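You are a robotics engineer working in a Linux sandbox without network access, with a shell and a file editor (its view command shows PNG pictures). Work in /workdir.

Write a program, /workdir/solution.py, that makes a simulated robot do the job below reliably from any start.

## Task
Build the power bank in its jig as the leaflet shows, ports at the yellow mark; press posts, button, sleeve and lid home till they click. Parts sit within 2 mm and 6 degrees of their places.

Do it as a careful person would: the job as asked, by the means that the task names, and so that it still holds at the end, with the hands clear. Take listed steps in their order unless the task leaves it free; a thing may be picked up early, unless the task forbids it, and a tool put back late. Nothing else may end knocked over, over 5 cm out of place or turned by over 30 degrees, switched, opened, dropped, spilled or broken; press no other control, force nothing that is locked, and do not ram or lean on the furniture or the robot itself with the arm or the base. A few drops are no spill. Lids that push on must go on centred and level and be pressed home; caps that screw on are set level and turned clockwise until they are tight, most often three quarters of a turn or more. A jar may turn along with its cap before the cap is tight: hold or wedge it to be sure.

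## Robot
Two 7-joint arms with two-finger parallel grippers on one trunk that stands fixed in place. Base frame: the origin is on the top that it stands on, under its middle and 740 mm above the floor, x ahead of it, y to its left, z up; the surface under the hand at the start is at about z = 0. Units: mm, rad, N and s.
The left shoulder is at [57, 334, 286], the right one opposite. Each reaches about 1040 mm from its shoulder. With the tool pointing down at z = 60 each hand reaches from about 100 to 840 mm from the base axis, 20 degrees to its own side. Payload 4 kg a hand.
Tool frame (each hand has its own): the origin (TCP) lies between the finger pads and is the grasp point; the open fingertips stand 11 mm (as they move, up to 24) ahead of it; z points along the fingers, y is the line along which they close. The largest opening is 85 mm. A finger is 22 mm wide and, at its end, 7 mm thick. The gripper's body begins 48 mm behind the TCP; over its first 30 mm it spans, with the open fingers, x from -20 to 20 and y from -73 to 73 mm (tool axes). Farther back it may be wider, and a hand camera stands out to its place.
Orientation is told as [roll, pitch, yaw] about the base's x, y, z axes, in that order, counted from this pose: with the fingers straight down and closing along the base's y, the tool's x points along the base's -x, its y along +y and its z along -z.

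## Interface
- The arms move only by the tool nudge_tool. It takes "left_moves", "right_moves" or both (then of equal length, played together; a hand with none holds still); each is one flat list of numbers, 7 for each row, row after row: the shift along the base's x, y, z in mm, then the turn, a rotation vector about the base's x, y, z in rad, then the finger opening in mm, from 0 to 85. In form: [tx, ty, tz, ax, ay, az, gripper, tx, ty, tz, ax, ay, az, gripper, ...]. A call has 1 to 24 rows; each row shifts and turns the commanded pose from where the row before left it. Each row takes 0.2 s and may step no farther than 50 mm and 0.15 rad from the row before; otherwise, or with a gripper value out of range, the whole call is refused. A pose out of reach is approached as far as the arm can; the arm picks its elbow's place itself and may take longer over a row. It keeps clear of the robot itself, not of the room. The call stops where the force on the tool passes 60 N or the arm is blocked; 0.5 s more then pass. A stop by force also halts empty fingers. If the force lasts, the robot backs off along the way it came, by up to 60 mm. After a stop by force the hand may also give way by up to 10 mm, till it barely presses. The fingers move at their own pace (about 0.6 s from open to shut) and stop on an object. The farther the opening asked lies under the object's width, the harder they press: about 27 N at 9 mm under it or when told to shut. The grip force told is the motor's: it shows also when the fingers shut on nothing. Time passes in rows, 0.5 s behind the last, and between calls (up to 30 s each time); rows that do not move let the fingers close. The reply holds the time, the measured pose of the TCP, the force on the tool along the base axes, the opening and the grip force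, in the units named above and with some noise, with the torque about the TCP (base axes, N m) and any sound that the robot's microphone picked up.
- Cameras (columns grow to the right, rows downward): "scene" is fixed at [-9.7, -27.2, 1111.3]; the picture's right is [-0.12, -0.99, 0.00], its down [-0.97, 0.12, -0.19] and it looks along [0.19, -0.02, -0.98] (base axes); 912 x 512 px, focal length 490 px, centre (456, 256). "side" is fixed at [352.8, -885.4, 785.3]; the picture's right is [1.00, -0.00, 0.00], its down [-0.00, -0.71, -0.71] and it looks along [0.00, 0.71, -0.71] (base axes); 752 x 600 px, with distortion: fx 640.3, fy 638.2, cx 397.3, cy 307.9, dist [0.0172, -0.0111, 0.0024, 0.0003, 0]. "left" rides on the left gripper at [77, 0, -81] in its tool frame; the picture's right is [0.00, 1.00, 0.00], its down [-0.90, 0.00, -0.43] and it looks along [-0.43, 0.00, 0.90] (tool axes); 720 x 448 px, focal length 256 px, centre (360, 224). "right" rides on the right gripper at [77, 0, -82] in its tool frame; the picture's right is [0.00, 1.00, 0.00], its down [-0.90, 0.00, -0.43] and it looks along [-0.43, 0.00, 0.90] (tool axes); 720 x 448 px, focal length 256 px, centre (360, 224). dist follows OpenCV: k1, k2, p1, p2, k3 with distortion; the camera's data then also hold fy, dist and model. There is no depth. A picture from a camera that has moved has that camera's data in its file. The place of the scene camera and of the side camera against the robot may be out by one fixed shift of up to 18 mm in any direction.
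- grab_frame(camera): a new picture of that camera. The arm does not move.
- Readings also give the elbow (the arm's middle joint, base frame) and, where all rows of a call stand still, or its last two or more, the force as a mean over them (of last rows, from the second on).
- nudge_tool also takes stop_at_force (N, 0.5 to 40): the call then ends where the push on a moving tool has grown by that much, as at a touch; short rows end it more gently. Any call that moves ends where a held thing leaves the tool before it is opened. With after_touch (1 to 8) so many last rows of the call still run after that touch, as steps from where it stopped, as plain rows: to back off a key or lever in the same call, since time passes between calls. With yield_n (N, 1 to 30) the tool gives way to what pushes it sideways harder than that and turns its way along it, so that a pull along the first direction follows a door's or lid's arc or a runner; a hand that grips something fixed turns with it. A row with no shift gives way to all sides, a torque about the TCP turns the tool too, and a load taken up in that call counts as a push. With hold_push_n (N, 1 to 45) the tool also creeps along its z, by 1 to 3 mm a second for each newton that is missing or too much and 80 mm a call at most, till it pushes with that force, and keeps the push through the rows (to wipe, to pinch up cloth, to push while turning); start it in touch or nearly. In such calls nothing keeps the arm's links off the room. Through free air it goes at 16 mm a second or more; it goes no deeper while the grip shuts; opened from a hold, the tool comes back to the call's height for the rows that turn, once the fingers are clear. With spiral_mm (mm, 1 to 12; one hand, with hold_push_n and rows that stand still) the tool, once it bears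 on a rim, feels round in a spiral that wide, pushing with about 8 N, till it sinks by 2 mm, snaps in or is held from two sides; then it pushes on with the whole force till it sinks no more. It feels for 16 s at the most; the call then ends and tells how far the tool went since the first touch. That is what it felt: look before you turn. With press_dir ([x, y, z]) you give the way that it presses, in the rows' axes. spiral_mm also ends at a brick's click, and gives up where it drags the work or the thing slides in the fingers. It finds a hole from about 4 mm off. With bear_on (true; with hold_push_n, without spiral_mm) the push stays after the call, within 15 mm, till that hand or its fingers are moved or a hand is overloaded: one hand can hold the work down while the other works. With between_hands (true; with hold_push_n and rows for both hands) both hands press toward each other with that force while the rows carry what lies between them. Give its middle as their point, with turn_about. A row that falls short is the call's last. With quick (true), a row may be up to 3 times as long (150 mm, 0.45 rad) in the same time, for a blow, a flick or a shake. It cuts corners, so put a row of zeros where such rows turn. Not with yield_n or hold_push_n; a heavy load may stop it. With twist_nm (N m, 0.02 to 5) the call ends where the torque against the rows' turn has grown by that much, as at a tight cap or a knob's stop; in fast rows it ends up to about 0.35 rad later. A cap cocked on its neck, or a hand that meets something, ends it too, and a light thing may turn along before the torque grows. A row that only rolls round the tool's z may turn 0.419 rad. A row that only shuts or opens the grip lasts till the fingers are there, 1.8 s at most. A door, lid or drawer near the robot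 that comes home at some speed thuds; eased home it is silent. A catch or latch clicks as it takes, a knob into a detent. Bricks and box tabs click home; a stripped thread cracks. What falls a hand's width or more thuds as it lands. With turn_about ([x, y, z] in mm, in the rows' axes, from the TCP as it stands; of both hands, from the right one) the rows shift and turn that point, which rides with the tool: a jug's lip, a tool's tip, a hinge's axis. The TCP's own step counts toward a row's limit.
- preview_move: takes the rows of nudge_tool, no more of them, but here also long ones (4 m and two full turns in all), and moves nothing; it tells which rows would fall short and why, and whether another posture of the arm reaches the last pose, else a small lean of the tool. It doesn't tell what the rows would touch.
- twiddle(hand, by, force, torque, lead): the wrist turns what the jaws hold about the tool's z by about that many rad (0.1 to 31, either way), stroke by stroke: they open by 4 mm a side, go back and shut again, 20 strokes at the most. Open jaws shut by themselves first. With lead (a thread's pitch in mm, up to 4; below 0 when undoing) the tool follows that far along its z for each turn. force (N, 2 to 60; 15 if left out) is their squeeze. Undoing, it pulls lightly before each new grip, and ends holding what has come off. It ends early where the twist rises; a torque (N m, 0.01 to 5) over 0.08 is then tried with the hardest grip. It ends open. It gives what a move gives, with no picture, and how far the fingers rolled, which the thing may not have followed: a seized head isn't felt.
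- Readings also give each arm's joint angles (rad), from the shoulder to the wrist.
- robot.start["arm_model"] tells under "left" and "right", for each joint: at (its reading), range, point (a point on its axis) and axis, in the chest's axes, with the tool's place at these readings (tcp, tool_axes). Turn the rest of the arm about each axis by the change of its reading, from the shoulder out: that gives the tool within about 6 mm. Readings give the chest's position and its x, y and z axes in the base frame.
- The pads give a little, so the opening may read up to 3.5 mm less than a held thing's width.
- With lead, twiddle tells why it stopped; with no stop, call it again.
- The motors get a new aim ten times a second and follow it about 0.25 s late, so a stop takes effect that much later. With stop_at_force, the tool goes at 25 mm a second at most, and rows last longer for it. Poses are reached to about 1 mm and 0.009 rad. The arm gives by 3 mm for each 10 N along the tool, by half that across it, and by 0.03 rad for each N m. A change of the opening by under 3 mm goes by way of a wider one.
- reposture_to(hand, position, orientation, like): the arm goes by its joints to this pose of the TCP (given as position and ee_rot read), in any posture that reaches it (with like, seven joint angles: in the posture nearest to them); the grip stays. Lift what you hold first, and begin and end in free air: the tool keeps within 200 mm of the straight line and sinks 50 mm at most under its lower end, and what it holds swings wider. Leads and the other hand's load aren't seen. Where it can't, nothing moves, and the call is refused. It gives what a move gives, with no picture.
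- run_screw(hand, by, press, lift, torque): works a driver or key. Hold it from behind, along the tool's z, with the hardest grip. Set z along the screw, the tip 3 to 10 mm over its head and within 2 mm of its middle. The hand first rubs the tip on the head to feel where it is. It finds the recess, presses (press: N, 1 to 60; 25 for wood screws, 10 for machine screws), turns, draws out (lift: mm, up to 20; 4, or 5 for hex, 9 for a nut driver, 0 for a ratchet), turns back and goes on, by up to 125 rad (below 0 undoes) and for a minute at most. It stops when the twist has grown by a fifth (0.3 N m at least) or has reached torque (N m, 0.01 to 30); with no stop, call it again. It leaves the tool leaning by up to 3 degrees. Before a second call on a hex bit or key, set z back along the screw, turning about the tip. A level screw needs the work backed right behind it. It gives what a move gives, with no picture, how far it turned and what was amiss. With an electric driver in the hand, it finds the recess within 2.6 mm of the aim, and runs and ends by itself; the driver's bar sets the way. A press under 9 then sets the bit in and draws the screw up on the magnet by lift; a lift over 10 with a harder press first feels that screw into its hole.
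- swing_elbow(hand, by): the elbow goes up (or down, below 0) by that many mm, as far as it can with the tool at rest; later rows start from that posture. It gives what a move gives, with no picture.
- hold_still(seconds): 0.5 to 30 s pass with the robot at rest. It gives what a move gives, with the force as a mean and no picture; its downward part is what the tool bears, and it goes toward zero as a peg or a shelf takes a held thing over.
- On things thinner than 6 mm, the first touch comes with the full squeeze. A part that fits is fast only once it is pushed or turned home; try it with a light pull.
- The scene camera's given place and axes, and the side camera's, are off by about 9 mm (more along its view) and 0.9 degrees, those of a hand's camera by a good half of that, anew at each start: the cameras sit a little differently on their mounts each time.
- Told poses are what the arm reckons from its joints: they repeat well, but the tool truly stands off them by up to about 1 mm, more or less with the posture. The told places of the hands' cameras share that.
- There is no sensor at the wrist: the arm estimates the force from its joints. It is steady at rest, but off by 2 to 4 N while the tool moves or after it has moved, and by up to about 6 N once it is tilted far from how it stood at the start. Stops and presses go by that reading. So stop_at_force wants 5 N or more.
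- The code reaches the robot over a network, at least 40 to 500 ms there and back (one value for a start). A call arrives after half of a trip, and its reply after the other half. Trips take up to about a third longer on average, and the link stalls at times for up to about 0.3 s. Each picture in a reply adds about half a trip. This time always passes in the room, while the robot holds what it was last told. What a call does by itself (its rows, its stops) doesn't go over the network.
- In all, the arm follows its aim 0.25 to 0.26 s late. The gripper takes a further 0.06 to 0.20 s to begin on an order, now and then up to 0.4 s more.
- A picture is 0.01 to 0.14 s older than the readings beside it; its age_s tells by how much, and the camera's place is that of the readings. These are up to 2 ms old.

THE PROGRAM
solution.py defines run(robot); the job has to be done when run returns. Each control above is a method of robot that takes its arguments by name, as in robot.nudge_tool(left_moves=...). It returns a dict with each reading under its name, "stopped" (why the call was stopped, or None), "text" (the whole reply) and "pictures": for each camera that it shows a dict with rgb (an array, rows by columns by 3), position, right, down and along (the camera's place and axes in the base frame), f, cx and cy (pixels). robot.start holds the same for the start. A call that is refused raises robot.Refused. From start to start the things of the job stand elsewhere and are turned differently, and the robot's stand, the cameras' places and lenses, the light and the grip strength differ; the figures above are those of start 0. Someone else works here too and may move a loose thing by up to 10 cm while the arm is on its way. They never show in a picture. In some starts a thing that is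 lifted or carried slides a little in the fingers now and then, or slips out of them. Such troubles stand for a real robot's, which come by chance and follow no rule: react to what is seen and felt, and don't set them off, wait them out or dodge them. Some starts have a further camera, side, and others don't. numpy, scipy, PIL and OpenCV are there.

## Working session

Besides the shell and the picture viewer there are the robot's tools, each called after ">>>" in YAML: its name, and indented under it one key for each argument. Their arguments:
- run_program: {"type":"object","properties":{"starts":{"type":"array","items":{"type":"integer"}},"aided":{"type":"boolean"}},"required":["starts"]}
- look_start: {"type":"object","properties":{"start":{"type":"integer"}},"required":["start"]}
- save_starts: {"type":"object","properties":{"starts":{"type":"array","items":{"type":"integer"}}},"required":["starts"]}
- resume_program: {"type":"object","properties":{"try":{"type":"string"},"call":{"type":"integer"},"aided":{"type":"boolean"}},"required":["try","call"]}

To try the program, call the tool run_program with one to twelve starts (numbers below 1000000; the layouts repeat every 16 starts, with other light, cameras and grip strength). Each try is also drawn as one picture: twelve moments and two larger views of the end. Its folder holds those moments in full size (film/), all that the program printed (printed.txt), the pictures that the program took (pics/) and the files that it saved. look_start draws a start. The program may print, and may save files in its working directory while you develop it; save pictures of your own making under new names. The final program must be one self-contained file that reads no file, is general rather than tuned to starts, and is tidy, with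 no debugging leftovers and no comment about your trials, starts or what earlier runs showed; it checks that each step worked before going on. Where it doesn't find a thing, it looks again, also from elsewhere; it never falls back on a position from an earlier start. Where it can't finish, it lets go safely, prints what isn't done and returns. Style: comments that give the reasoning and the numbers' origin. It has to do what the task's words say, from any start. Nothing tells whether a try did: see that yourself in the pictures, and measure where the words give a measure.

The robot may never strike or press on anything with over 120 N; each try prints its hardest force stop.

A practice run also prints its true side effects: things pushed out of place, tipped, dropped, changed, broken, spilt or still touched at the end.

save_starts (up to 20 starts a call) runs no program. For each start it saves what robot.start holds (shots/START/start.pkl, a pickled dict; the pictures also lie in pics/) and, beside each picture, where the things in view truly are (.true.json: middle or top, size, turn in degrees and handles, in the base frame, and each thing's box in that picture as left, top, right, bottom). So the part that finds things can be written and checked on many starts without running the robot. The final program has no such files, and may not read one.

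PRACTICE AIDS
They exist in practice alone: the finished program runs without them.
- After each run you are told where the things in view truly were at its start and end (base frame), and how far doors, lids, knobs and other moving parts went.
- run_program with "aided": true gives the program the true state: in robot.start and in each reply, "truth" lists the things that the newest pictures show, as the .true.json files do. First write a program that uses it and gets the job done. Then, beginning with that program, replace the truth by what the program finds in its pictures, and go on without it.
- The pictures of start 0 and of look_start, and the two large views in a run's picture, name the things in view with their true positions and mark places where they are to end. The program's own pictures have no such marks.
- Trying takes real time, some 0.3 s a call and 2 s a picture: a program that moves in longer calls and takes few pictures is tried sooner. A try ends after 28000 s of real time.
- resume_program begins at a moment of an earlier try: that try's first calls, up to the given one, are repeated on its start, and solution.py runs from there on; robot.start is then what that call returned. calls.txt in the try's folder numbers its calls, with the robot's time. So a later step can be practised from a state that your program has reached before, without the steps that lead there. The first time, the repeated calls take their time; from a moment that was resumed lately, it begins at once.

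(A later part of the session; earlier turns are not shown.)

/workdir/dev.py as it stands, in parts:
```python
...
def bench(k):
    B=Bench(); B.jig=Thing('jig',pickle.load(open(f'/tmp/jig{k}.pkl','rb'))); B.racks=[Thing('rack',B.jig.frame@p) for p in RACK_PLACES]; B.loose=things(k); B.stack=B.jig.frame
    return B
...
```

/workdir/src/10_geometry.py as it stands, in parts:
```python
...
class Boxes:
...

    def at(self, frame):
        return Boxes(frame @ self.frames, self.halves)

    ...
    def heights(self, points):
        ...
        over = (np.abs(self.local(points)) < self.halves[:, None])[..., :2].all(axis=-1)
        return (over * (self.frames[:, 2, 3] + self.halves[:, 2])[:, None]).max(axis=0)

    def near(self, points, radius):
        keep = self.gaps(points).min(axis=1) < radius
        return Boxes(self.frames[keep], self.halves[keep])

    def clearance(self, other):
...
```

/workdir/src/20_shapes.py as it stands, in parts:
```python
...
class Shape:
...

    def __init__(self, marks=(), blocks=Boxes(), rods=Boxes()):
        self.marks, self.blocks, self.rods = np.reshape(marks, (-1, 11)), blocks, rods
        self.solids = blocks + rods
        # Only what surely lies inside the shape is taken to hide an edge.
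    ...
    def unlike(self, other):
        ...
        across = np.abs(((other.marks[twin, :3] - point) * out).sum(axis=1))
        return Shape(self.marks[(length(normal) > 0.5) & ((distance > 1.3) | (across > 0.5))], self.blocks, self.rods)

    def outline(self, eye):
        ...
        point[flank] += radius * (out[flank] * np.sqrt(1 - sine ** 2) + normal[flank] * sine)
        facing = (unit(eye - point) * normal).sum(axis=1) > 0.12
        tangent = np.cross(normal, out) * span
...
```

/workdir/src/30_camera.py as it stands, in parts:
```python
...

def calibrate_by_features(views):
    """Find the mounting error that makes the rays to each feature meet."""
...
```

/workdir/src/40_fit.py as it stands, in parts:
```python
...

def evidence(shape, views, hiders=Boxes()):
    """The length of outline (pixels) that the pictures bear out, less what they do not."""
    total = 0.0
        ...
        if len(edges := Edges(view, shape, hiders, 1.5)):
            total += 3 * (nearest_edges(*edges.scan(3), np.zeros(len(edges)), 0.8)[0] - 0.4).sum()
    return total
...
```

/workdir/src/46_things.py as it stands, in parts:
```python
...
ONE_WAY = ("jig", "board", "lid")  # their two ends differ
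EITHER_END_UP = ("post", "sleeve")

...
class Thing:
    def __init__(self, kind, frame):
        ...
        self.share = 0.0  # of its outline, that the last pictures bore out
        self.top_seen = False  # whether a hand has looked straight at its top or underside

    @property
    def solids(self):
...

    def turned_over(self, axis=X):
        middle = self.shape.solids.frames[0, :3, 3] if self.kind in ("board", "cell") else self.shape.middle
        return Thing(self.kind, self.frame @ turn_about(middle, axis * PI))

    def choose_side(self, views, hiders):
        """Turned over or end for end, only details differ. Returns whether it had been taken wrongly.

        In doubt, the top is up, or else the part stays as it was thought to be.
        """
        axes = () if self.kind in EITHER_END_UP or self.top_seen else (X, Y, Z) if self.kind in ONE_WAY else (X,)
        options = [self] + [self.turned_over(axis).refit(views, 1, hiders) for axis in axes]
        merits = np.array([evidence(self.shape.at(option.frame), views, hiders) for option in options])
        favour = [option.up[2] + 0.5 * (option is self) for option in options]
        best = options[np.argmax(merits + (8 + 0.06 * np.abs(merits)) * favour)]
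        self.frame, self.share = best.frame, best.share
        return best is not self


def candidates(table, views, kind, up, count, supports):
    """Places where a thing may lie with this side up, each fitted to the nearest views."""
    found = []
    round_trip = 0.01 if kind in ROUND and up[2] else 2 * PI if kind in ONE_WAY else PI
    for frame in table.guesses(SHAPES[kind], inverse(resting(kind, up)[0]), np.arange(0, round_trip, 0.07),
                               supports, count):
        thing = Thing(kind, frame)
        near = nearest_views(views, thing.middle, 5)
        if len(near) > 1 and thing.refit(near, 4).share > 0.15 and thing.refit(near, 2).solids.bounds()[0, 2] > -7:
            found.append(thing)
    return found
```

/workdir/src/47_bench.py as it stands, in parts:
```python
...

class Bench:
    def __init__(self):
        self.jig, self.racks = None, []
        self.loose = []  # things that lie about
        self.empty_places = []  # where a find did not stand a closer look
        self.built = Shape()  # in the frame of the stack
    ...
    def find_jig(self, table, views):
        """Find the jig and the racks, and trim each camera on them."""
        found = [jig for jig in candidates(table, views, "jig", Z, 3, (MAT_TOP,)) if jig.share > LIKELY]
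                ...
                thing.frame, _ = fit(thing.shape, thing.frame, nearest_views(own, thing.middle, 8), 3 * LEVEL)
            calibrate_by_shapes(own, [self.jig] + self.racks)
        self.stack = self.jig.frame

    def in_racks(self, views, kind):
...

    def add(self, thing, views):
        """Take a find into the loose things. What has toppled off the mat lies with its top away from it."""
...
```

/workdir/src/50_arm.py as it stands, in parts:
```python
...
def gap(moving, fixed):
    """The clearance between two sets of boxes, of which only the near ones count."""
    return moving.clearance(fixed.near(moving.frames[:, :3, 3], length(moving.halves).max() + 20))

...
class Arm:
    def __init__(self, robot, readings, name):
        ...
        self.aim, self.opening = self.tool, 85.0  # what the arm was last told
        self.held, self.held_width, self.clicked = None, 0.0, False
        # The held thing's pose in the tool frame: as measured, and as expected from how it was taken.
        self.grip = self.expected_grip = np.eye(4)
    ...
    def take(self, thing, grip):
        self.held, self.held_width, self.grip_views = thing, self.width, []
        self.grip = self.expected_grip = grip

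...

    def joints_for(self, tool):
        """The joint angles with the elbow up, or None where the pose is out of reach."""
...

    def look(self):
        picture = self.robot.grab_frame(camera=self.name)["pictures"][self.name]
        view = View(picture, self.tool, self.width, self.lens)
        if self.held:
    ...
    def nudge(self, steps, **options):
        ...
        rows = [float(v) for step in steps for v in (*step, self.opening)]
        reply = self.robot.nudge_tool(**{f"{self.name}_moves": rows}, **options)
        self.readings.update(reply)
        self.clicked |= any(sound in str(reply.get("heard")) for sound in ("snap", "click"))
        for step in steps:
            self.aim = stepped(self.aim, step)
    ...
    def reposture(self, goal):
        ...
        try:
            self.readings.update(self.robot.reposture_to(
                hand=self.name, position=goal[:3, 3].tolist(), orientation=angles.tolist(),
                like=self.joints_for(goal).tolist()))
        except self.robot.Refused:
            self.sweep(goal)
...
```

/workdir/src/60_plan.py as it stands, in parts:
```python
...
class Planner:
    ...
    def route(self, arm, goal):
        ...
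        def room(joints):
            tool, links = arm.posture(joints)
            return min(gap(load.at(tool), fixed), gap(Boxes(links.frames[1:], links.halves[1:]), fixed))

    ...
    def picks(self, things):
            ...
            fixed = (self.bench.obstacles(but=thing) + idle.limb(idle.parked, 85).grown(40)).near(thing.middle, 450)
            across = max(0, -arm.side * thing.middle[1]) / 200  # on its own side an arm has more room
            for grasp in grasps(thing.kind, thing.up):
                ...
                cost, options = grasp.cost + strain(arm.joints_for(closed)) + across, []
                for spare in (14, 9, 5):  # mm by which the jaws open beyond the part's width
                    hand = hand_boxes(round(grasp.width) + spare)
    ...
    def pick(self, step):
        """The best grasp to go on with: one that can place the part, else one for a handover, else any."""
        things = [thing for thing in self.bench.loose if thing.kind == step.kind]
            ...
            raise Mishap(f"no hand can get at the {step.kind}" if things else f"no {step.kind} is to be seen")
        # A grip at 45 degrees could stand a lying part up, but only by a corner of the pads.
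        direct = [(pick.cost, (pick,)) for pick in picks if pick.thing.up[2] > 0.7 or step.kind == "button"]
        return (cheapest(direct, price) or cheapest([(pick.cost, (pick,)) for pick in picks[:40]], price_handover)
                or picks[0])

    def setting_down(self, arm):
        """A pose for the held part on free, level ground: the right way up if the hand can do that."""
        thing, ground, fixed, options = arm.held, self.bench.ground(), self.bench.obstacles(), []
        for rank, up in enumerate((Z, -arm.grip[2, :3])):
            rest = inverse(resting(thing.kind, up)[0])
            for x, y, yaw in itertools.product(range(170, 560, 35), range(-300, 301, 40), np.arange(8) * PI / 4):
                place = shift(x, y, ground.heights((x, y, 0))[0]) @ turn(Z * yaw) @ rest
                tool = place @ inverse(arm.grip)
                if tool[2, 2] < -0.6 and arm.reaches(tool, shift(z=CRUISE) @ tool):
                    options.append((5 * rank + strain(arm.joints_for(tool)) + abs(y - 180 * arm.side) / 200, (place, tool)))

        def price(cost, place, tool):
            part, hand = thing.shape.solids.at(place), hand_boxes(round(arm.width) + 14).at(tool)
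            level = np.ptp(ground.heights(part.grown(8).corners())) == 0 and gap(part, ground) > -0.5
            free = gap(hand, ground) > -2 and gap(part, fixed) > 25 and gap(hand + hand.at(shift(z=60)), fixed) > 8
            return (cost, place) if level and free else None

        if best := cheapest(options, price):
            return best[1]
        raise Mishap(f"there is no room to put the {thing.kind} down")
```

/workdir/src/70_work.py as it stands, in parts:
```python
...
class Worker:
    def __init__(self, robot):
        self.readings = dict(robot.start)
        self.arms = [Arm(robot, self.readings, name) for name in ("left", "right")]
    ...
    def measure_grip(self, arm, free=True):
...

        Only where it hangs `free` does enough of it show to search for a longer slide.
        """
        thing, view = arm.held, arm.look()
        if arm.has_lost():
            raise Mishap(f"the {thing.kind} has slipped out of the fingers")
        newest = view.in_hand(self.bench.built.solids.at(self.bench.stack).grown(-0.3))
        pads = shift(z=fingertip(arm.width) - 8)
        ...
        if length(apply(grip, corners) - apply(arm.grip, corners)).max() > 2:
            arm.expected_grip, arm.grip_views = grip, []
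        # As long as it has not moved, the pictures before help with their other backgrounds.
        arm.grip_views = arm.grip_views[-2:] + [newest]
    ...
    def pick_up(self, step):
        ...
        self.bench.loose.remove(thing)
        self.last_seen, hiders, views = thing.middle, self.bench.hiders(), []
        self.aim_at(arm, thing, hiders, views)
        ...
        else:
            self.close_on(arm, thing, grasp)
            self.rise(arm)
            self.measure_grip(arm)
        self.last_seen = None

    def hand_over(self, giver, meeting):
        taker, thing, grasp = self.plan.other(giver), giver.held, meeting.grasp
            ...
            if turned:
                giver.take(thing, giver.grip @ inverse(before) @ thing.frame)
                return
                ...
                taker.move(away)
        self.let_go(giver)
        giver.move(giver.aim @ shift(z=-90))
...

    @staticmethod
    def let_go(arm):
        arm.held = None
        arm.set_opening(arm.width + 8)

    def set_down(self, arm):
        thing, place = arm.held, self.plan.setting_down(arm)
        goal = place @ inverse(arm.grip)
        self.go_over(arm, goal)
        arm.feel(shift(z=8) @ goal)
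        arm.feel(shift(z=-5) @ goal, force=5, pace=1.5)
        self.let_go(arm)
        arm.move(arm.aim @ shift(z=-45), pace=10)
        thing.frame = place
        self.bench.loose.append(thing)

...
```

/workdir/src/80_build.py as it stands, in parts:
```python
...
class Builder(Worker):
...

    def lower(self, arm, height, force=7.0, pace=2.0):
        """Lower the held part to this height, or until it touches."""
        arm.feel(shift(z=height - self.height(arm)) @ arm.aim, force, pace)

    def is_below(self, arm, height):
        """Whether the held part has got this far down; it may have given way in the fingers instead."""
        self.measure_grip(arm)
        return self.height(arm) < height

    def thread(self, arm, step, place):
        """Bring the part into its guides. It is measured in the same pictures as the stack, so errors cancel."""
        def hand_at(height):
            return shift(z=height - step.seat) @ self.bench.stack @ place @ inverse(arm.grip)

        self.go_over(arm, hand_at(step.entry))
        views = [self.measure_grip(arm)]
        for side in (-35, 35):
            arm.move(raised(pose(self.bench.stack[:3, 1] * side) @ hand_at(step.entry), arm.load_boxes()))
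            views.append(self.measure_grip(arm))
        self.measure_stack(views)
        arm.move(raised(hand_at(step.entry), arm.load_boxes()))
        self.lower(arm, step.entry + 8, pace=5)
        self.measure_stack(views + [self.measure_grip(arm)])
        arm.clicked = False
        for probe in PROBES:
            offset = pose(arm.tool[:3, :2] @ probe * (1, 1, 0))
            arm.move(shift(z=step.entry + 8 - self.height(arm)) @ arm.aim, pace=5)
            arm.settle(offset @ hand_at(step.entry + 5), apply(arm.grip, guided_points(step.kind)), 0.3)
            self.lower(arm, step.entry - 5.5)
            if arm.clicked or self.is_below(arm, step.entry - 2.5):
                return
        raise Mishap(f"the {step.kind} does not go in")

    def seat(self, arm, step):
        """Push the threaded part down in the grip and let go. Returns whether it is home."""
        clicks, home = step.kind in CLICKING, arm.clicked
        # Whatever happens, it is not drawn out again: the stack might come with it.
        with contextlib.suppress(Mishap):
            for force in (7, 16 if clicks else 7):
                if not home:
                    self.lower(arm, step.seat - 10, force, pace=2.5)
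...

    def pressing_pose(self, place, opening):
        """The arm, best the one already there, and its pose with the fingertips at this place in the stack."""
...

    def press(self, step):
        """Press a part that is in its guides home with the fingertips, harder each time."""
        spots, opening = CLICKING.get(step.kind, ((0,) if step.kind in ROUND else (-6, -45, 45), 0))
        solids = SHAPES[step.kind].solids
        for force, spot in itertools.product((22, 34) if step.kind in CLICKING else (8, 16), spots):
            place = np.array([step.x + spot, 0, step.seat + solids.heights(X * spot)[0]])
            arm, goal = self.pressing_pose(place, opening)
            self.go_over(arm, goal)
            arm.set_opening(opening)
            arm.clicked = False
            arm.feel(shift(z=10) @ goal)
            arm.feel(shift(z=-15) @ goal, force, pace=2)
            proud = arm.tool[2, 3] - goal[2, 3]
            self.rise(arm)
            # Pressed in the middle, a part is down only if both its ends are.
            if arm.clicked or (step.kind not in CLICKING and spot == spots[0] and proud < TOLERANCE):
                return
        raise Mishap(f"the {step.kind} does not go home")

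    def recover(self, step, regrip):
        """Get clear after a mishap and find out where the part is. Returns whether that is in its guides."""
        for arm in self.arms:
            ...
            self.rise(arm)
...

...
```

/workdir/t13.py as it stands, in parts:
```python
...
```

View /workdir/start0/pics/000_scene.png

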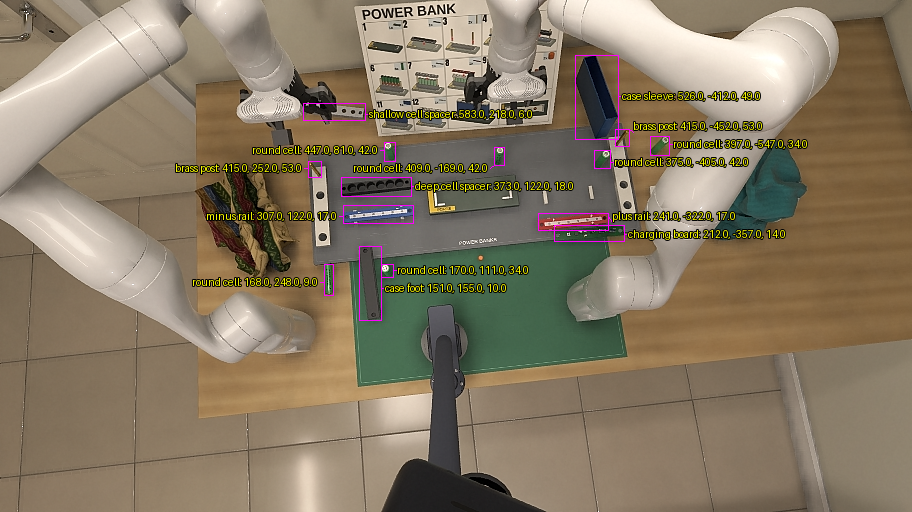

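```bash
cd /workdir && cp -r src /tmp/src_bak1 && python - <<'EOF'
from ed import sub
# ---- arm: one shared click flag, setbacks per hold
sub('50','''        self.held, self.held_width, self.clicked = None, 0.0, False
''','''        self.held, self.held_width, self.setbacks = None, 0.0, 0
''',
'''        self.held, self.held_width, self.grip_views = thing, self.width, []
''','''        self.held, self.held_width, self.setbacks, self.grip_views = thing, self.width, 0, []
''',
'''    def joints_for(self, tool):''','''    def let_go(self):
        self.held = None
        self.set_opening(self.held_width + 8)

    def joints_for(self, tool):''',
'''    def look(self):
        picture = self.robot.grab_frame(camera=self.name)["pictures"][self.name]
''','''    def listen(self, reply):
        self.readings["clicked"] |= any(sound in str(reply.get("heard")) for sound in ("snap", "click"))
        return reply

    def look(self):
        picture = self.listen(self.robot.grab_frame(camera=self.name))["pictures"][self.name]
''',
'''        reply = self.robot.nudge_tool(**{f"{self.name}_moves": rows}, **options)
        self.readings.update(reply)
        self.clicked |= any(sound in str(reply.get("heard")) for sound in ("snap", "click"))
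''','''        self.readings.update(self.listen(self.robot.nudge_tool(**{f"{self.name}_moves": rows}, **options)))
''',
'''            self.readings.update(self.robot.reposture_to(
                hand=self.name, position=goal[:3, 3].tolist(), orientation=angles.tolist(),
                like=self.joints_for(goal).tolist()))
''','''            self.readings.update(self.listen(self.robot.reposture_to(
                hand=self.name, position=goal[:3, 3].tolist(), orientation=angles.tolist(),
                like=self.joints_for(goal).tolist())))
''')
sub('70','self.readings = dict(robot.start)','self.readings = dict(robot.start, clicked=False)',
'''    @staticmethod
    def let_go(arm):
        arm.held = None
        arm.set_opening(arm.width + 8)

''','','self.let_go(giver)','giver.let_go()','self.let_go(arm)','arm.let_go()')
sub('20','''    def __init__(self, marks=(), blocks=Boxes(), rods=Boxes()):
        self.marks, self.blocks, self.rods = np.reshape(marks, (-1, 11)), blocks, rods
''','''    def __init__(self, marks=(), blocks=Boxes(), rods=Boxes(), grazing=0.12):
        self.marks, self.blocks, self.rods = np.reshape(marks, (-1, 11)), blocks, rods
        self.grazing = grazing  # a face that is seen at a flatter angle does not count
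''',
'''        return Shape(self.marks[(length(normal) > 0.5) & ((distance > 1.3) | (across > 0.5))], self.blocks, self.rods)
''','''        own = (length(normal) > 0.5) & ((distance > 1.3) | (across > 0.5))
        return Shape(self.marks[own], self.blocks, self.rods, grazing=0.3)
''','.sum(axis=1) > 0.12','.sum(axis=1) > self.grazing')
sub('40','''def evidence(shape, views, hiders=Boxes()):
    """The length of outline (pixels) that the pictures bear out, less what they do not."""''',
'''def evidence(shape, views, hiders=Boxes(), chance=0.4):
    """The length of outline (half pixels) that the pictures bear out, beyond the share that chance would."""''',
'[0] - 0.4).sum()','[0] - chance).sum()')
s=open('src/46_things.py').read()
a=s.index('    def turned_over(self'); 
s=s[:a]+'''    def turned_over(self, axis=X):
        """The same thing after half a turn about the middle of its main body."""
        body = self.shape.solids.frames[self.shape.solids.halves.prod(axis=1).argmax()]
        return Thing(self.kind, self.frame @ turn_about(body[:3, 3], axis * PI))

    def merit(self, rival, views, hiders):
        """What speaks for this pose against a rival. Top up has the benefit of the doubt."""
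        telltales = self.shape.at(self.frame).unlike(rival.shape.at(rival.frame))
        return evidence(telltales, views, hiders, chance=0.3 - 0.1 * self.up[2]) + 5 * self.up[2]

    def choose_side(self, views, hiders):
        """Turned over or end for end, only details differ. Returns whether it had been taken wrongly."""
        axes = () if self.kind in ALIKE_ENDS or self.top_seen else (X, Y, Z) if self.kind in ONE_WAY else (X,)
        best = self
        for other in [self.turned_over(axis) for axis in axes]:
            if other.merit(best, views, hiders) > best.merit(other, views, hiders) + 12:
                best = other
        if best is not self:
            self.frame = best.frame
            self.refit(views, 1, hiders)
        return best is not self


def candidates(table, views, kind, attitude, count, supports, hiders=Boxes()):
    """Places where a thing may lie with this roll and pitch, each fitted to the nearest views."""
    shape, (roll, pitch), found = SHAPES[kind], attitude, []
    rest = turn(Y * pitch) @ turn(X * roll) @ pose(-shape.middle)
    rest = shift(z=-shape.solids.at(rest).bounds()[0, 2]) @ rest
    leaning = pitch or roll % (PI / 2)
    round_trip = 2 * PI if leaning or kind in ONE_WAY else 0.01 if kind in ROUND and roll != PI / 2 else PI
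    for frame in table.guesses(shape, rest, np.arange(0, round_trip, 0.07), supports, count):
        thing = Thing(kind, frame)
        near = nearest_views(views, thing.middle, 5)
        if leaning and near:
            thing.refit(near, 7, hiders)
        if (len(near) > 1 and thing.refit(near, 4, hiders).share > 0.15
                and thing.refit(near, 2, hiders).solids.bounds()[0, 2] > -7):
            found.append(thing)
    return found
'''
s=s.replace('''EITHER_END_UP = ("post", "sleeve")''','''ALIKE_ENDS = ("post", "sleeve")  # they look the same upside down, but do not click so''')
s=s.replace('''        self.top_seen = False  # whether a hand has looked straight at its top or underside
''','''        self.top_seen = False  # whether a hand has looked straight at its top or underside
        self.toppled = abs(frame[2, 2]) < 0.7  # whether it was found on its side
''')
open('src/46_things.py','w').write(s)
sub('30','''def calibrate_by_features(views):''','''def feature_points(views):
    """Where the features lie whose two rays meet, at a fair angle."""
    numbers, rays = matched_rays(views)
    frames = np.array([view.frame for view in views])[numbers]
    first, second = np.einsum("nkij,nkj->kni", frames[..., :3, :3], rays)
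    base, normal = frames[:, 1, :3, 3] - frames[:, 0, :3, 3], np.cross(first, second)
    distance = (np.cross(base, second) * normal).sum(axis=1) / (length(normal) ** 2 + 1e-9)
    meet = (np.abs((base * unit(normal)).sum(axis=1)) < 0.8) & (length(normal) > 0.15) & (distance > 0)
    return (frames[:, 0, :3, 3] + first * distance[:, None])[meet]


def calibrate_by_features(views):''')
EOF
cat > t14.py <<'EOF'
from dev import *
ims=[]
for d in sys.argv[1:]:
    V,S=runviews(d); V=V[:26]; s=S[0]; B=Bench(); B.jig=Thing('jig',s['jig']); B.racks=[Thing('rack',r) for r in s['racks']]; B.loose=[Thing(k,f) for k,f,q in s['loose']]
    t0=time.time(); P=np.concatenate([feature_points([v for v in V if v.h==h]) for h in('left','right')]); n=len(P)
    P=P[(P[:,2]>14)&(P[:,2]<125)]; P=P[B.obstacles().gaps(P).min(0)>6]; print(d,n,len(P),time.time()-t0)
    c=max([t for t in B.loose if t.kind=='cell'],key=lambda t:t.middle[1]+500*(abs(t.up[2])<.5)); m=c.middle; print(m,c.frame[:3,2],apply(inverse(B.jig.frame),m))
    im=mosaic(V,z=15,low=m[:2]-90,high=m[:2]+90,s=2.8)
    for p in P: cv2.putText(im,'%d'%p[2],(int((m[1]+90-p[1])*2.8)-6,int((m[0]+90-p[0])*2.8)+3),0,.3,(0,255,255))
    for p in c.solids.corners().reshape(-1,3): cv2.circle(im,(int((m[1]+90-p[1])*2.8),int((m[0]+90-p[0])*2.8)),2,(255,0,255),-1)
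    ims.append(im)
mont(ims,3,'/tmp/a.png')
EOF
python t14.py 017_start33 017_start38 013_start9
```

```text
017_start33 1273 296 1.3589155673980713
[321.65 423.45   9.07] [-0.02 -1.    0.02] [-422.19  -58.57  -12.92]
017_start38 1519 267 1.4597499370574951
[292.47 421.5    9.99] [-0.02 -1.    0.02] [-421.68  -86.46  -12.04]Traceback (most recent call last):
  File "/workdir/t14.py", line 4, in <module>
    V,S=runviews(d); V=V[:26]; s=S[0]; B=Bench(); B.jig=Thing('jig',s['jig']); B.racks=[Thing('rack',r) for r in s['racks']]; B.loose=[Thing(k,f) for k,f,q in s['loose']]
        ~~~~~~~~^^^
  File "/workdir/dev.py", line 119, in runviews
    S=states(d); lens={h:Lens() for h in('left','right')}
  File "/workdir/dev.py", line 114, in states
    f=open('/workdir/runs/'+d+'/state.seq','rb'); S=[]
FileNotFoundError: [Errno 2] No such file or directory: '/workdir/runs/013_start9/state.seq'
```

View /tmp/a.png

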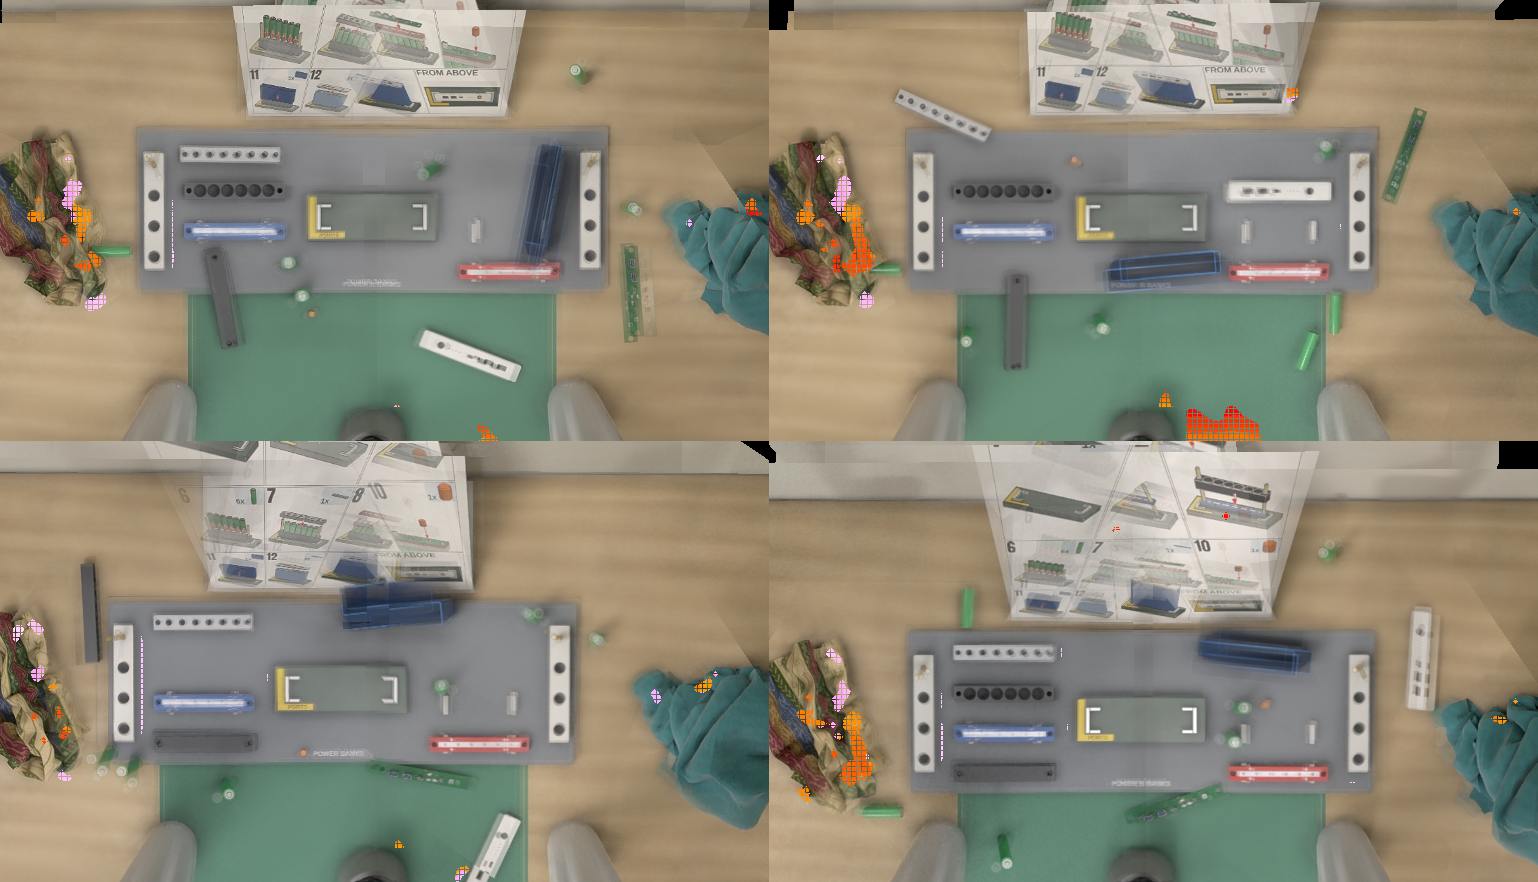

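```bash
cd /workdir && cat >> dev.py <<'EOF'
def survey_set(d):
    if d.isdigit():
        V,T,J=load(int(d)); return V,bench(int(d))
    V,S=runviews(d); V=V[:26]; s=S[0]; B=Bench(); B.jig=Thing('jig',s['jig']); B.stack=B.jig.frame; B.racks=[Thing('rack',r) for r in s['racks']]; B.loose=[Thing(k,f) for k,f,q in s['loose']]
    return V,B
EOF
sed -i 's/^    V,S=runviews(d); V=V.*$/    V,B=survey_set(d)/' t14.py; python t14.py 017_start33 017_start38 9
```

```text
017_start33 1273 296 1.3389785289764404
[321.65 423.45   9.07] [-0.02 -1.    0.02] [-422.19  -58.57  -12.92]
017_start38 1519 267 1.4061698913574219
[292.47 421.5    9.99] [-0.02 -1.    0.02] [-421.68  -86.46  -12.04]
9 1626 268 1.6185340881347656
[305.42 431.79   6.56] [-0.07  1.   -0.06] [-431.55  -74.64  -15.45]
```

View /tmp/a.png

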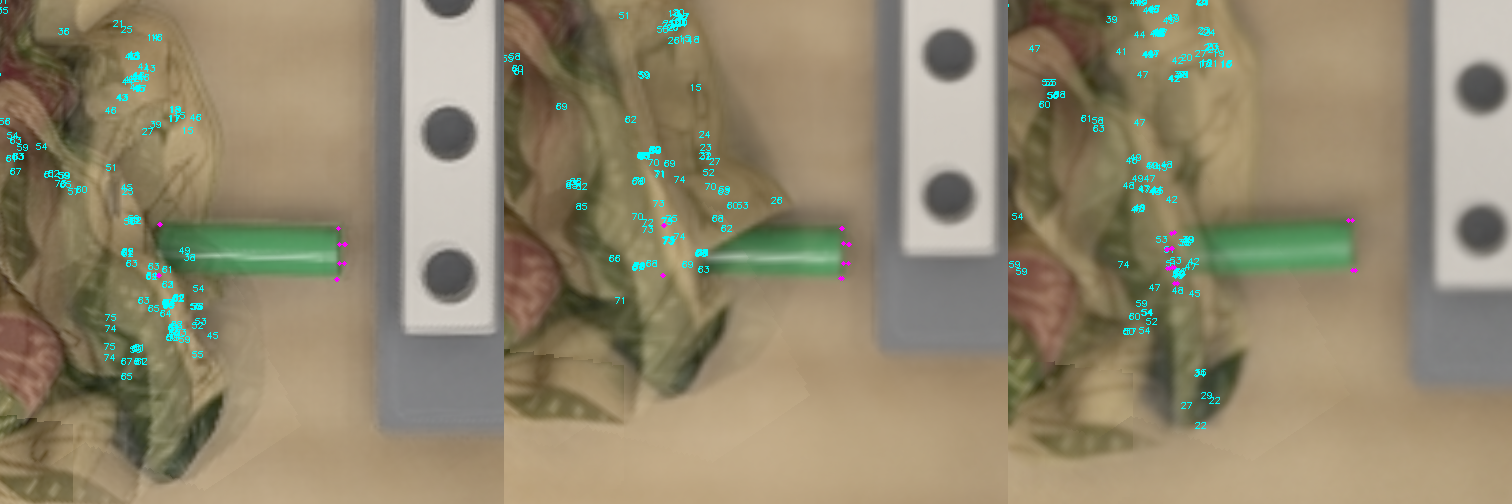

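```bash
cd /workdir && python - <<'EOF'
from ed import sub
sub('10','''self.halves[:, 2])[:, None]).max(axis=0)''','''self.halves[:, 2])[:, None]).max(axis=0, initial=0)''',
'''    def near(self, points, radius):
        keep = self.gaps(points).min(axis=1) < radius
        return Boxes(self.frames[keep], self.halves[keep])
''','''    def near(self, points, radius):
        return self[self.gaps(points).min(axis=1) < radius]
''',
'''    def at(self, frame):
        return Boxes(frame @''','''    def __getitem__(self, which):
        return Boxes(self.frames[which], self.halves[which])

    @property
    def middles(self):
        return self.frames[:, :3, 3]

    def at(self, frame):
        return Boxes(frame @''')
sub('50','moving.frames[:, :3, 3]','moving.middles')
sub('46','''        body = self.shape.solids.frames[self.shape.solids.halves.prod(axis=1).argmax()]
        return Thing(self.kind, self.frame @ turn_about(body[:3, 3], axis * PI))''','''        solids = self.shape.solids
        return Thing(self.kind, self.frame @ turn_about(solids.middles[solids.halves.prod(axis=1).argmax()], axis * PI))''')
s=open('src/47_bench.py').read()
a=s.index('    def add(self, thing')
s=s[:a]+'''    def find_clutter(self, views):
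        """Mark whatever else stands out from the table, by the features on it."""
        points = feature_points(views)
        points = points[(points[:, 2] > 14) & (points[:, 2] < 125) & (self.obstacles().gaps(points).min(axis=0) > 6)]
        self.clutter += union(box(8, 8, 8).at(pose(point)) for point in np.unique((points / 5).round() * 5, axis=0))

    def add(self, thing, views):
        """Take a find into the loose things. What has toppled off the mat lies with its top away from it."""
        self.clutter = self.clutter[thing.solids.gaps(self.clutter.middles).min(axis=0) > 9]
        hiders, inside = self.hiders() + self.clutter, apply(inverse(self.jig.frame), thing.middle)
        outward = self.jig.frame[:3, :2] @ (inside - np.clip(inside, *MAT.bounds()))[:2]
        if thing.frame[:3, 2] @ (Z + 0.5 * unit(outward)) < 0:
            thing = thing.turned_over()
        thing.choose_side(views, hiders)
        thing.bed(self.supports(), views, hiders)
        self.loose.append(thing)

    def find_parts(self, table, views, wanted, effort):
        """Add the wanted parts to the loose things, the surest first. Returns what is still missing.

        With an effort of 1 or 2, they may also lean or lie on the stack, and weaker finds are accepted.
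        """
        wanted = Counter(wanted)
        found = [(thing, False) for kind in wanted for thing in self.in_racks(views, kind)]
        tops = set(JIG_TOP + self.built.solids.heights(np.outer((-55, 55), X)))
        rounds = [(attitude, (0, MAT_TOP)) for attitude in LEVEL_ATTITUDES]
        if effort:
            rounds += [(attitude, (top,)) for top in tops | {JIG_TOP} for attitude in LEVEL_ATTITUDES]
            rounds += [(attitude, (top,)) for top in sorted(tops | {MAT_TOP + 4}) for attitude in LEANING_ATTITUDES]
        for number, (attitude, supports) in enumerate(rounds, 1):
            needed = SURE if number < len(rounds) else FAIR if effort < 2 else LIKELY
            for kind, count in wanted.items():
                found += [(thing, True) for thing in candidates(table, views, kind, attitude, count + 4 + 4 * effort, supports,
                                                                self.hiders() + self.clutter if effort else Boxes())]
            for thing, in_the_open in sorted(found, key=lambda entry: -entry[0].share):
                tried = any(length(thing.middle - place) < 12 for place in self.empty_places)
                if thing.share > (SURE if tried else needed) and wanted[thing.kind]:
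                    taken = self.hiders() if in_the_open else union(other.solids for other in self.loose)
                    buried = (self.clutter.grown(10).heights(thing.solids.corners()) > thing.solids.bounds()[1, 2] + 28).all()
                    if thing.solids.clearance(taken) > -3 and not buried:
                        self.add(thing, nearest_views(views, thing.middle, 5))
                        wanted -= Counter([thing.kind])
        return wanted
'''
s=s.replace('''        self.empty_places = []''','''        self.clutter = Boxes()  # other things, as far as they are known
        self.empty_places = []''')
s=s.replace('''            calibrate_by_shapes(own, [self.jig] + self.racks)
''','''            calibrate_by_shapes(own, [self.jig] + self.racks)
            self.find_clutter(own)
''').replace('"""Find the jig and the racks, and trim each camera on them."""','"""Find the jig and the racks, trim each camera on them, and note the clutter."""')
s=s.replace('''

class Bench:''','''# Rolls and pitches to search with: upright, on the side and upside down; and leaning on something.
LEVEL_ATTITUDES = [(0, 0), (PI / 2, 0), (PI, 0)]
LEANING_ATTITUDES = [(0, 0.2), (0, 0.5), (0.8, 0), (1.25, 0), (PI / 2, 0.3), (2.4, 0), (PI, 0.2), (PI, 0.5)]


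class Bench:''',1)
open('src/47_bench.py','w').write(s)

sub('60','''gap(Boxes(links.frames[1:], links.halves[1:]), fixed))''','''gap(links[1:], fixed))''',
'''            across = max(0, -arm.side''','''            clutter = self.bench.clutter.near(thing.middle, 200)
            across = max(0, -arm.side''',
'''                for spare in (14, 9, 5):''','''                # The clutter is known only in spots, so it costs but does not forbid.
                hand = hand_boxes(round(grasp.width) + 14)
                cost += max(0, 10 - gap(hand.at(closed) + hand.at(clear), clutter)) / 2
                cost += 6 * clutter.grown(6).hide((clear @ NOMINAL_MOUNT)[:3, 3], thing.solids[0].corners()).mean()
                for spare in (14, 9, 5):''',
'''        # A grip at 45 degrees could stand a lying part up, but only by a corner of the pads.
        direct = [(pick.cost, (pick,)) for pick in picks if pick.thing.up[2] > 0.7 or step.kind == "button"]
        return (cheapest(direct, price) or cheapest([(pick.cost, (pick,)) for pick in picks[:40]], price_handover)
                or picks[0])
''','''        direct = [(pick.cost, (pick,)) for pick in picks if pick.thing.up[2] > 0.6]
        return (cheapest(direct, price) or cheapest([(pick.cost, (pick,)) for pick in picks[:40]], price_handover)
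                or min(picks, key=lambda pick: pick.cost + 20 * pick.grasp.tool[2, 2]))

    def sidestep(self, arm):
        """The level shift that brings a part that has just been lifted out from under any clutter."""
        load, fixed = arm.load_boxes().at(arm.aim), self.bench.obstacles()

        def room(way):
            swept = union(load.at(pose(place)) for place in (way / 2, way, way + 25 * Z, way + 50 * Z))
            return min(gap(swept, self.bench.clutter), 3) if not way.any() or gap(swept, fixed) > 0 else -np.inf

        return max([0 * X] + [apply(turn(Z * eighth * PI / 4), 45 * X) for eighth in range(8)], key=room)
''',
'''"""The best grasp to go on with: one that can place the part, else one for a handover, else any."""''',
'''"""The best grasp to go on with: to place the part, else to hand it over, else to turn it toward upright."""''')
s=open('src/60_plan.py').read()
a=s.index('    def setting_down')
s=s[:a]+'''    def setting_down(self, arm):
        """A pose for the held part on free, level ground, as near to upright as the hand can turn it."""
        thing, ground, options = arm.held, self.bench.ground(), []
        fixed, back = self.bench.obstacles() + self.bench.clutter, -arm.grip[2, :3]
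        for rank, up in enumerate([Z] + [back * (1, 1, 0) + 1e-3 * X] * (thing.kind == "button") + [back]):
            rest, size = resting(thing.kind, up)
            for x, y, yaw in itertools.product(range(170, 560, 35), range(-300, 301, 40), np.arange(8) * PI / 4):
                sole = shift(x, y, ground.heights((x, y, 0))[0]) @ turn(Z * yaw)
                tool = sole @ inverse(arm.grip @ rest)
                if tool[2, 2] < -0.6 and arm.reaches(tool, shift(z=CRUISE) @ tool):
                    cost = 8 * rank + strain(arm.joints_for(tool)) + abs(y - 180 * arm.side) / 200
                    options.append((cost, (box(*size[:2] / 2, (0, size[2])).at(sole), tool)))

        def price(cost, part, tool):
            hand = hand_boxes(round(arm.width) + 14).at(tool)
            drop = max(0, -gap(hand, ground))  # where the fingers touch down before the part
            level = np.ptp(ground.heights(part.grown(8).corners())) == 0 and gap(part, ground) > -0.5
            free = gap(part, fixed) > 25 and gap(hand + hand.at(shift(z=60)), fixed) > 8
            return (cost + drop / 3, shift(z=drop) @ tool, drop) if level and free and drop < 12 else None

        if best := cheapest(options, price):
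            return best[1:]
        raise Mishap(f"there is no room to put the {thing.kind} down")
'''
s=s.replace('''"""A pose for the held part on free, level ground, as near to upright as the hand can turn it."""''','''"""The hand's pose to put its part on free, level ground, as near to upright as it can; and the drop."""''')
open('src/60_plan.py','w').write(s)

sub('70','''        thing, place = arm.held, self.plan.setting_down(arm)
        goal = place @ inverse(arm.grip)
''','''        thing, (goal, drop) = arm.held, self.plan.setting_down(arm)
''','''        thing.frame = place
''','''        thing.frame = shift(z=-drop) @ goal @ arm.grip
''',
'''thing.middle, self.bench.hiders(), []''','''thing.middle, self.bench.hiders() + self.bench.clutter, []''',
'''            self.close_on(arm, thing, grasp)
            self.rise(arm)
''','''            self.close_on(arm, thing, grasp)
            arm.move(pose(-25 * unit(thing.frame[:3, :3] @ grasp.way_in)) @ arm.aim, pace=15)
            if (way := self.plan.sidestep(arm)).any():
                arm.move(pose(way) @ arm.aim, pace=10)
            self.rise(arm)
''',
'''        Only where it hangs `free` does enough of it show to search for a longer slide.
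''','''        Only where it hangs `free` does enough of it show to search for a longer
        slide, or to judge a round part at all.
''',
'''        newest = view.in_hand(''','''        if thing.kind in ROUND and not free:
            return view
        newest = view.in_hand(''')

s=open('src/80_build.py').read()
a=s.index('    def lower(self'); b=s.index('    def pressing_pose'); c=s.index('    def press(self'); d=s.index('    def withdraw')
s=s[:a]+'''    def lower(self, arm, height, force=7.0, pace=2.0):
        """Lower the held part to this height, or until it touches."""
        arm.feel(shift(z=height - self.height(arm)) @ arm.aim, force, pace)

    def is_below(self, arm, height):
        """Whether the held part has got this far down. A bar that catches at one end swings in the fingers instead."""
        if arm.held.kind not in ROUND or arm.has_lost():
            self.measure_grip(arm, free=False)
        return self.height(arm) < height

    def thread(self, arm, step, place):
        """Bring the part into its guides. It is measured in the same pictures as the stack, so errors cancel."""
        def hand_at(height):
            return shift(z=height - step.seat) @ self.bench.stack @ place @ inverse(arm.grip)

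        self.go_over(arm, hand_at(step.entry))
        views = []
        for side in (-35, 35, 0):
            arm.move(raised(pose(self.bench.stack[:3, 1] * side) @ hand_at(step.entry), arm.load_boxes()))
            views.append(self.measure_grip(arm))
        self.measure_stack(views)
        for probe in PROBES:
            self.lower(arm, step.entry + 8, pace=5)
            if self.readings["stopped"]:
                raise Mishap(f"the {step.kind} was stopped above its place")
            self.measure_stack(views + [self.measure_grip(arm, free=False)])
            offset = pose(arm.tool[:3, :2] @ probe * (1, 1, 0))
            arm.settle(offset @ hand_at(step.entry + 5), apply(arm.grip, guided_points(step.kind)), 0.3)
            self.lower(arm, step.entry - 5.5)
            if self.readings["clicked"] or self.is_below(arm, step.entry - 2.5):
                return
            self.rise(arm)
            self.measure_grip(arm)
        raise Mishap(f"the {step.kind} does not go in")

    def seat(self, arm, step):
        """Push the threaded part down in the grip till it stops. Returns whether it is home."""
        clicks, home = step.kind in CLICKING, self.readings["clicked"]
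        with contextlib.suppress(Mishap):
            for force in (7, 16, 22) if clicks else (7, 7):
                if not home and not arm.has_lost():
                    self.lower(arm, step.seat - 25, force, pace=2.5)
                    home = self.readings["clicked"] if clicks else self.is_below(arm, step.seat + TOLERANCE)
        return home

'''+s[b:c]+'''    def press(self, step):
        """Press a part that is in its guides home with the fingertips, harder each time."""
        spots, opening = CLICKING.get(step.kind, ((0,) if step.kind in ROUND else (-6, -45, 45), 0))
        solids = SHAPES[step.kind].solids
        self.last_seen = apply(self.bench.stack, X * step.x)
        for force, spot in itertools.product((22, 34) if step.kind in CLICKING else (8, 16), spots):
            place = np.array([step.x + spot, 0, step.seat + solids.heights(X * spot)[0]])
            arm, goal = self.pressing_pose(place, opening)
            self.go_over(arm, goal)
            arm.set_opening(opening)
            arm.feel(shift(z=10) @ goal)
            arm.feel(shift(z=-15) @ goal, force, pace=2)
            proud = arm.tool[2, 3] - goal[2, 3]
            self.rise(arm)
            # Pressed in the middle, a part is down only if both its ends are.
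            if self.readings["clicked"] or (step.kind not in CLICKING and spot == spots[0] and abs(proud) < TOLERANCE):
                return
        raise Mishap(f"the {step.kind} does not go home")

    def fit_part(self, step):
        arm, place = self.fetch(step)
        self.thread(arm, step, place)
        thing, home = arm.held, self.seat(arm, step)
        # Let go before its click, a post would topple. It may also have been stood up on the wrong end.
        if not home and step.kind in ALIKE_ENDS and (thing.toppled or step.kind == "post"):
            if thing.toppled:
                arm.retake(thing.turned_over().frame)
            raise Mishap(f"the {step.kind} does not click")
        arm.let_go()
        arm.move(shift(z=25) @ arm.aim, pace=10)
        if not home:
            self.press(step)
        self.rise(arm)

    def recover(self, step):
        """Get clear after a mishap and find out where the part is. Returns whether it is home after all."""
        for arm in self.arms:
            if arm.has_lost() or (arm.held and self.readings["clicked"]):
                self.last_seen = arm.tool[:3, 3]
                arm.let_go()
            self.rise(arm)
        if self.readings["clicked"]:
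            return True
        place, self.last_seen = self.last_seen, None
        if arm := self.holder():
            arm.setbacks += 1
            if arm.setbacks > 2:
                self.set_down(arm)
            else:
                self.measure_grip(arm)
        elif place is not None:
            views = self.look_around(place)
            thing = self.bench.on_stack(views, step)
            if not thing:
                self.bench.find_parts(TableMap(views, place[:2] - 230, place[:2] + 230), views, [step.kind], 1)
            elif step.kind == "post" or (inverse(self.bench.stack) @ thing.frame)[2, 3] > step.entry - 2.5:
                self.bench.loose.append(thing)
            else:
                self.press(step)
                return True
        return False

    def do_step(self, step):
        self.readings["clicked"], self.last_seen = False, None
        for attempt in range(10):
            try:
                if not (attempt and self.recover(step)):
                    self.fit_part(step)
                self.bench.built += SHAPES[step.kind].at(shift(step.x, 0, step.seat))
                return True
            except Mishap as mishap:
                print(f"{step.kind}: {mishap}")
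        return False

'''+s[d:]
open('src/80_build.py','w').write(s)
sub('50','''        self.held, self.held_width, self.setbacks, self.grip_views = thing, self.width, 0, []
        self.grip = self.expected_grip = grip
''','''        self.held, self.held_width, self.setbacks = thing, self.width, 0
        self.expect(grip)

    def expect(self, grip):
        self.grip, self.expected_grip, self.grip_views = grip, grip, []
''')
sub('80','arm.retake(thing.turned_over().frame)','arm.expect(Thing(step.kind, arm.grip).turned_over().frame)')
sub('70','''            arm.expected_grip, arm.grip_views = grip, []
''','''            arm.expect(grip)
''','giver.take(thing, giver.grip @ inverse(before) @ thing.frame)','giver.expect(giver.grip @ inverse(before) @ thing.frame)')
EOF
cat > t9.py <<'EOF'
from dev import *
_m=Thing.merit; MM=[]
def merit(s,*a): MM.append(_m(s,*a)); return MM[-1]
Thing.merit=merit
_a=Bench.add
def add(s,*a): MM.clear(); _a(s,*a); s.loose[-1].mm=[int(MM[i+1]-MM[i]) for i in range(0,len(MM),2)]
Bench.add=add
for k in map(int,sys.argv[1:]):
    V,T,J=load(k); t0=time.time(); M=TableMap(V,*TABLE_AREA); B=Bench(); B.find_jig(M,V); t1=time.time(); miss=B.find_parts(M,V,[s.kind for s in STEPS],0); m0=dict(miss); t2=time.time()
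    if miss: miss=B.find_parts(M,V,miss,1)
    out=[]
    for t in B.loose:
        tr=sorted([x for x in T if NAMES[x['name']]==t.kind],key=lambda x:length(t.middle-x['centre'])); s='%s %d'%(t.kind[:4],t.share*100)
        if t.mm and min(t.mm)<15: s+=str(tuple(t.mm))
        if t.kind=='cell' and t.toppled: s+='(ly %.1f %.1f %s)'%(*t.frame[:2,2],t.mm)
        if tr:
            x=tr[0]; d=length(t.middle-x['centre']); dt=np.degrees(tilt_of(t.frame))-x['tilt']; per=360 if t.kind in('board','lid') else 180; dy=(np.degrees(yaw_of(t.frame))-x['yaw']+per/2)%per-per/2
            if d>2.8 or abs(dt)>3 or (t.kind not in ROUND and abs(dy)>2): s+=' !!d%.1f t%d y%d'%(d,dt,dy)
        if t.share<.52 or '(' in s or '!' in s: out.append(s)
    print(k,'%.0f+%.0f+%.0fs'%(t1-t0,t2-t1,time.time()-t2),len(B.clutter.frames),m0,dict(miss),', '.join(out),flush=True)
    pickle.dump([(t.kind,t.frame) for t in B.loose],open(f'/tmp/things{k}.pkl','wb'))
    pickle.dump(B.jig.frame,open(f'/tmp/jig{k}.pkl','wb')); pickle.dump((B.clutter.frames,B.clutter.halves),open(f'/tmp/clutter{k}.pkl','wb'))
EOF
python - <<'EOF'
from ed import sub
sub('/workdir/dev.py',"B.loose=things(k); B.stack=B.jig.frame","B.loose=things(k); B.stack=B.jig.frame; B.clutter=Boxes(*pickle.load(open(f'/tmp/clutter{k}.pkl','rb')))")
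EOF
time sh both.sh t9.py
```

```text
Traceback (most recent call last):
  File "/workdir/t9.py", line 9, in <module>
    V,T,J=load(k); t0=time.time(); M=TableMap(V,*TABLE_AREA); B=Bench(); B.find_jig(M,V); t1=time.time(); miss=B.find_parts(M,V,[s.kind for s in STEPS],0); m0=dict(miss); t2=time.time()
                                                                         ~~~~~~~~~~^^^^^
  File "/workdir/src/47_bench.py", line 55, in find_jig
    found = [jig for jig in candidates(table, views, "jig", Z, 3, (MAT_TOP,)) if jig.share > LIKELY]
                            ~~~~~~~~~~^^^^^^^^^^^^^^^^^^^^^^^^^^^^^^^^^^^^^^^
  File "/workdir/src/46_things.py", line 106, in candidates
    shape, (roll, pitch), found = SHAPES[kind], attitude, []
           ^^^^^^^^^^^^^
ValueError: too many values to unpack (expected 2)
Traceback (most recent call last):
  File "/workdir/t9.py", line 9, in <module>
    V,T,J=load(k); t0=time.time(); M=TableMap(V,*TABLE_AREA); B=Bench(); B.find_jig(M,V); t1=time.time(); miss=B.find_parts(M,V,[s.kind for s in STEPS],0); m0=dict(miss); t2=time.time()
                                                                         ~~~~~~~~~~^^^^^
  File "/workdir/src/47_bench.py", line 55, in find_jig
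    found = [jig for jig in candidates(table, views, "jig", Z, 3, (MAT_TOP,)) if jig.share > LIKELY]
                            ~~~~~~~~~~^^^^^^^^^^^^^^^^^^^^^^^^^^^^^^^^^^^^^^^
  File "/workdir/src/46_things.py", line 106, in candidates
    shape, (roll, pitch), found = SHAPES[kind], attitude, []
           ^^^^^^^^^^^^^
ValueError: too many values to unpack (expected 2)
real	0m1.366s
user	0m2.273s
sys	0m0.208s
```

```bash
cd /workdir && python - <<'EOF'
from ed import sub
sub('47','"jig", Z, 3','"jig", (0, 0), 3')
EOF
time sh both.sh t9.py
```

```text
0 7+54+0s 276 {} {} cell 0(ly -1.0 -0.0 [26])
1 7+41+51s 107 {'cell': 1} {'cell': 1} cell 60(-5,)(ly 0.0 1.0 [-5]), cell 51
2 6+42+0s 100 {} {} deep 54(-47,)
3 6+41+0s 121 {} {} 
4 6+36+0s 163 {} {} 
5 7+53+0s 113 {} {} cell 0(11,)(ly -1.0 0.2 [11]), boar 57(63, 63, -130)
6 6+41+3s 122 {'cell': 1} {} cell 69(-47,)(ly 1.0 -0.0 [-47]), cell 67(-25,)(ly 0.9 -0.4 [-25]), cell 60(-34,)(ly -0.0 -1.0 [-34]) !!d3.3 t0 y0
7 7+42+0s 96 {} {} cell 77(12,)(ly 1.0 -0.1 [12]), cell 64(-26,)(ly -0.0 -1.0 [-26])
8 7+39+9s 131 {'cell': 1} {} 
9 7+41+0s 145 {} {} cell 57(-26,)(ly 0.1 -1.0 [-26]) !!d4.0 t-2 y1
10 6+39+0s 158 {} {} 
11 7+41+0s 73 {} {} cell 49
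12 7+57+51s 145 {'cell': 1} {} post 48, boar 47, cell 0
13 6+37+0s 163 {} {} shal 83 !!d0.5 t3 y0
14 7+41+0s 122 {} {} cell 51, cell 51
15 7+43+0s 148 {} {} cell 0(-8,)(ly -0.0 1.0 [-8]), cell 51
real	7m36.634s
user	14m59.620s
sys	0m1.446s
```

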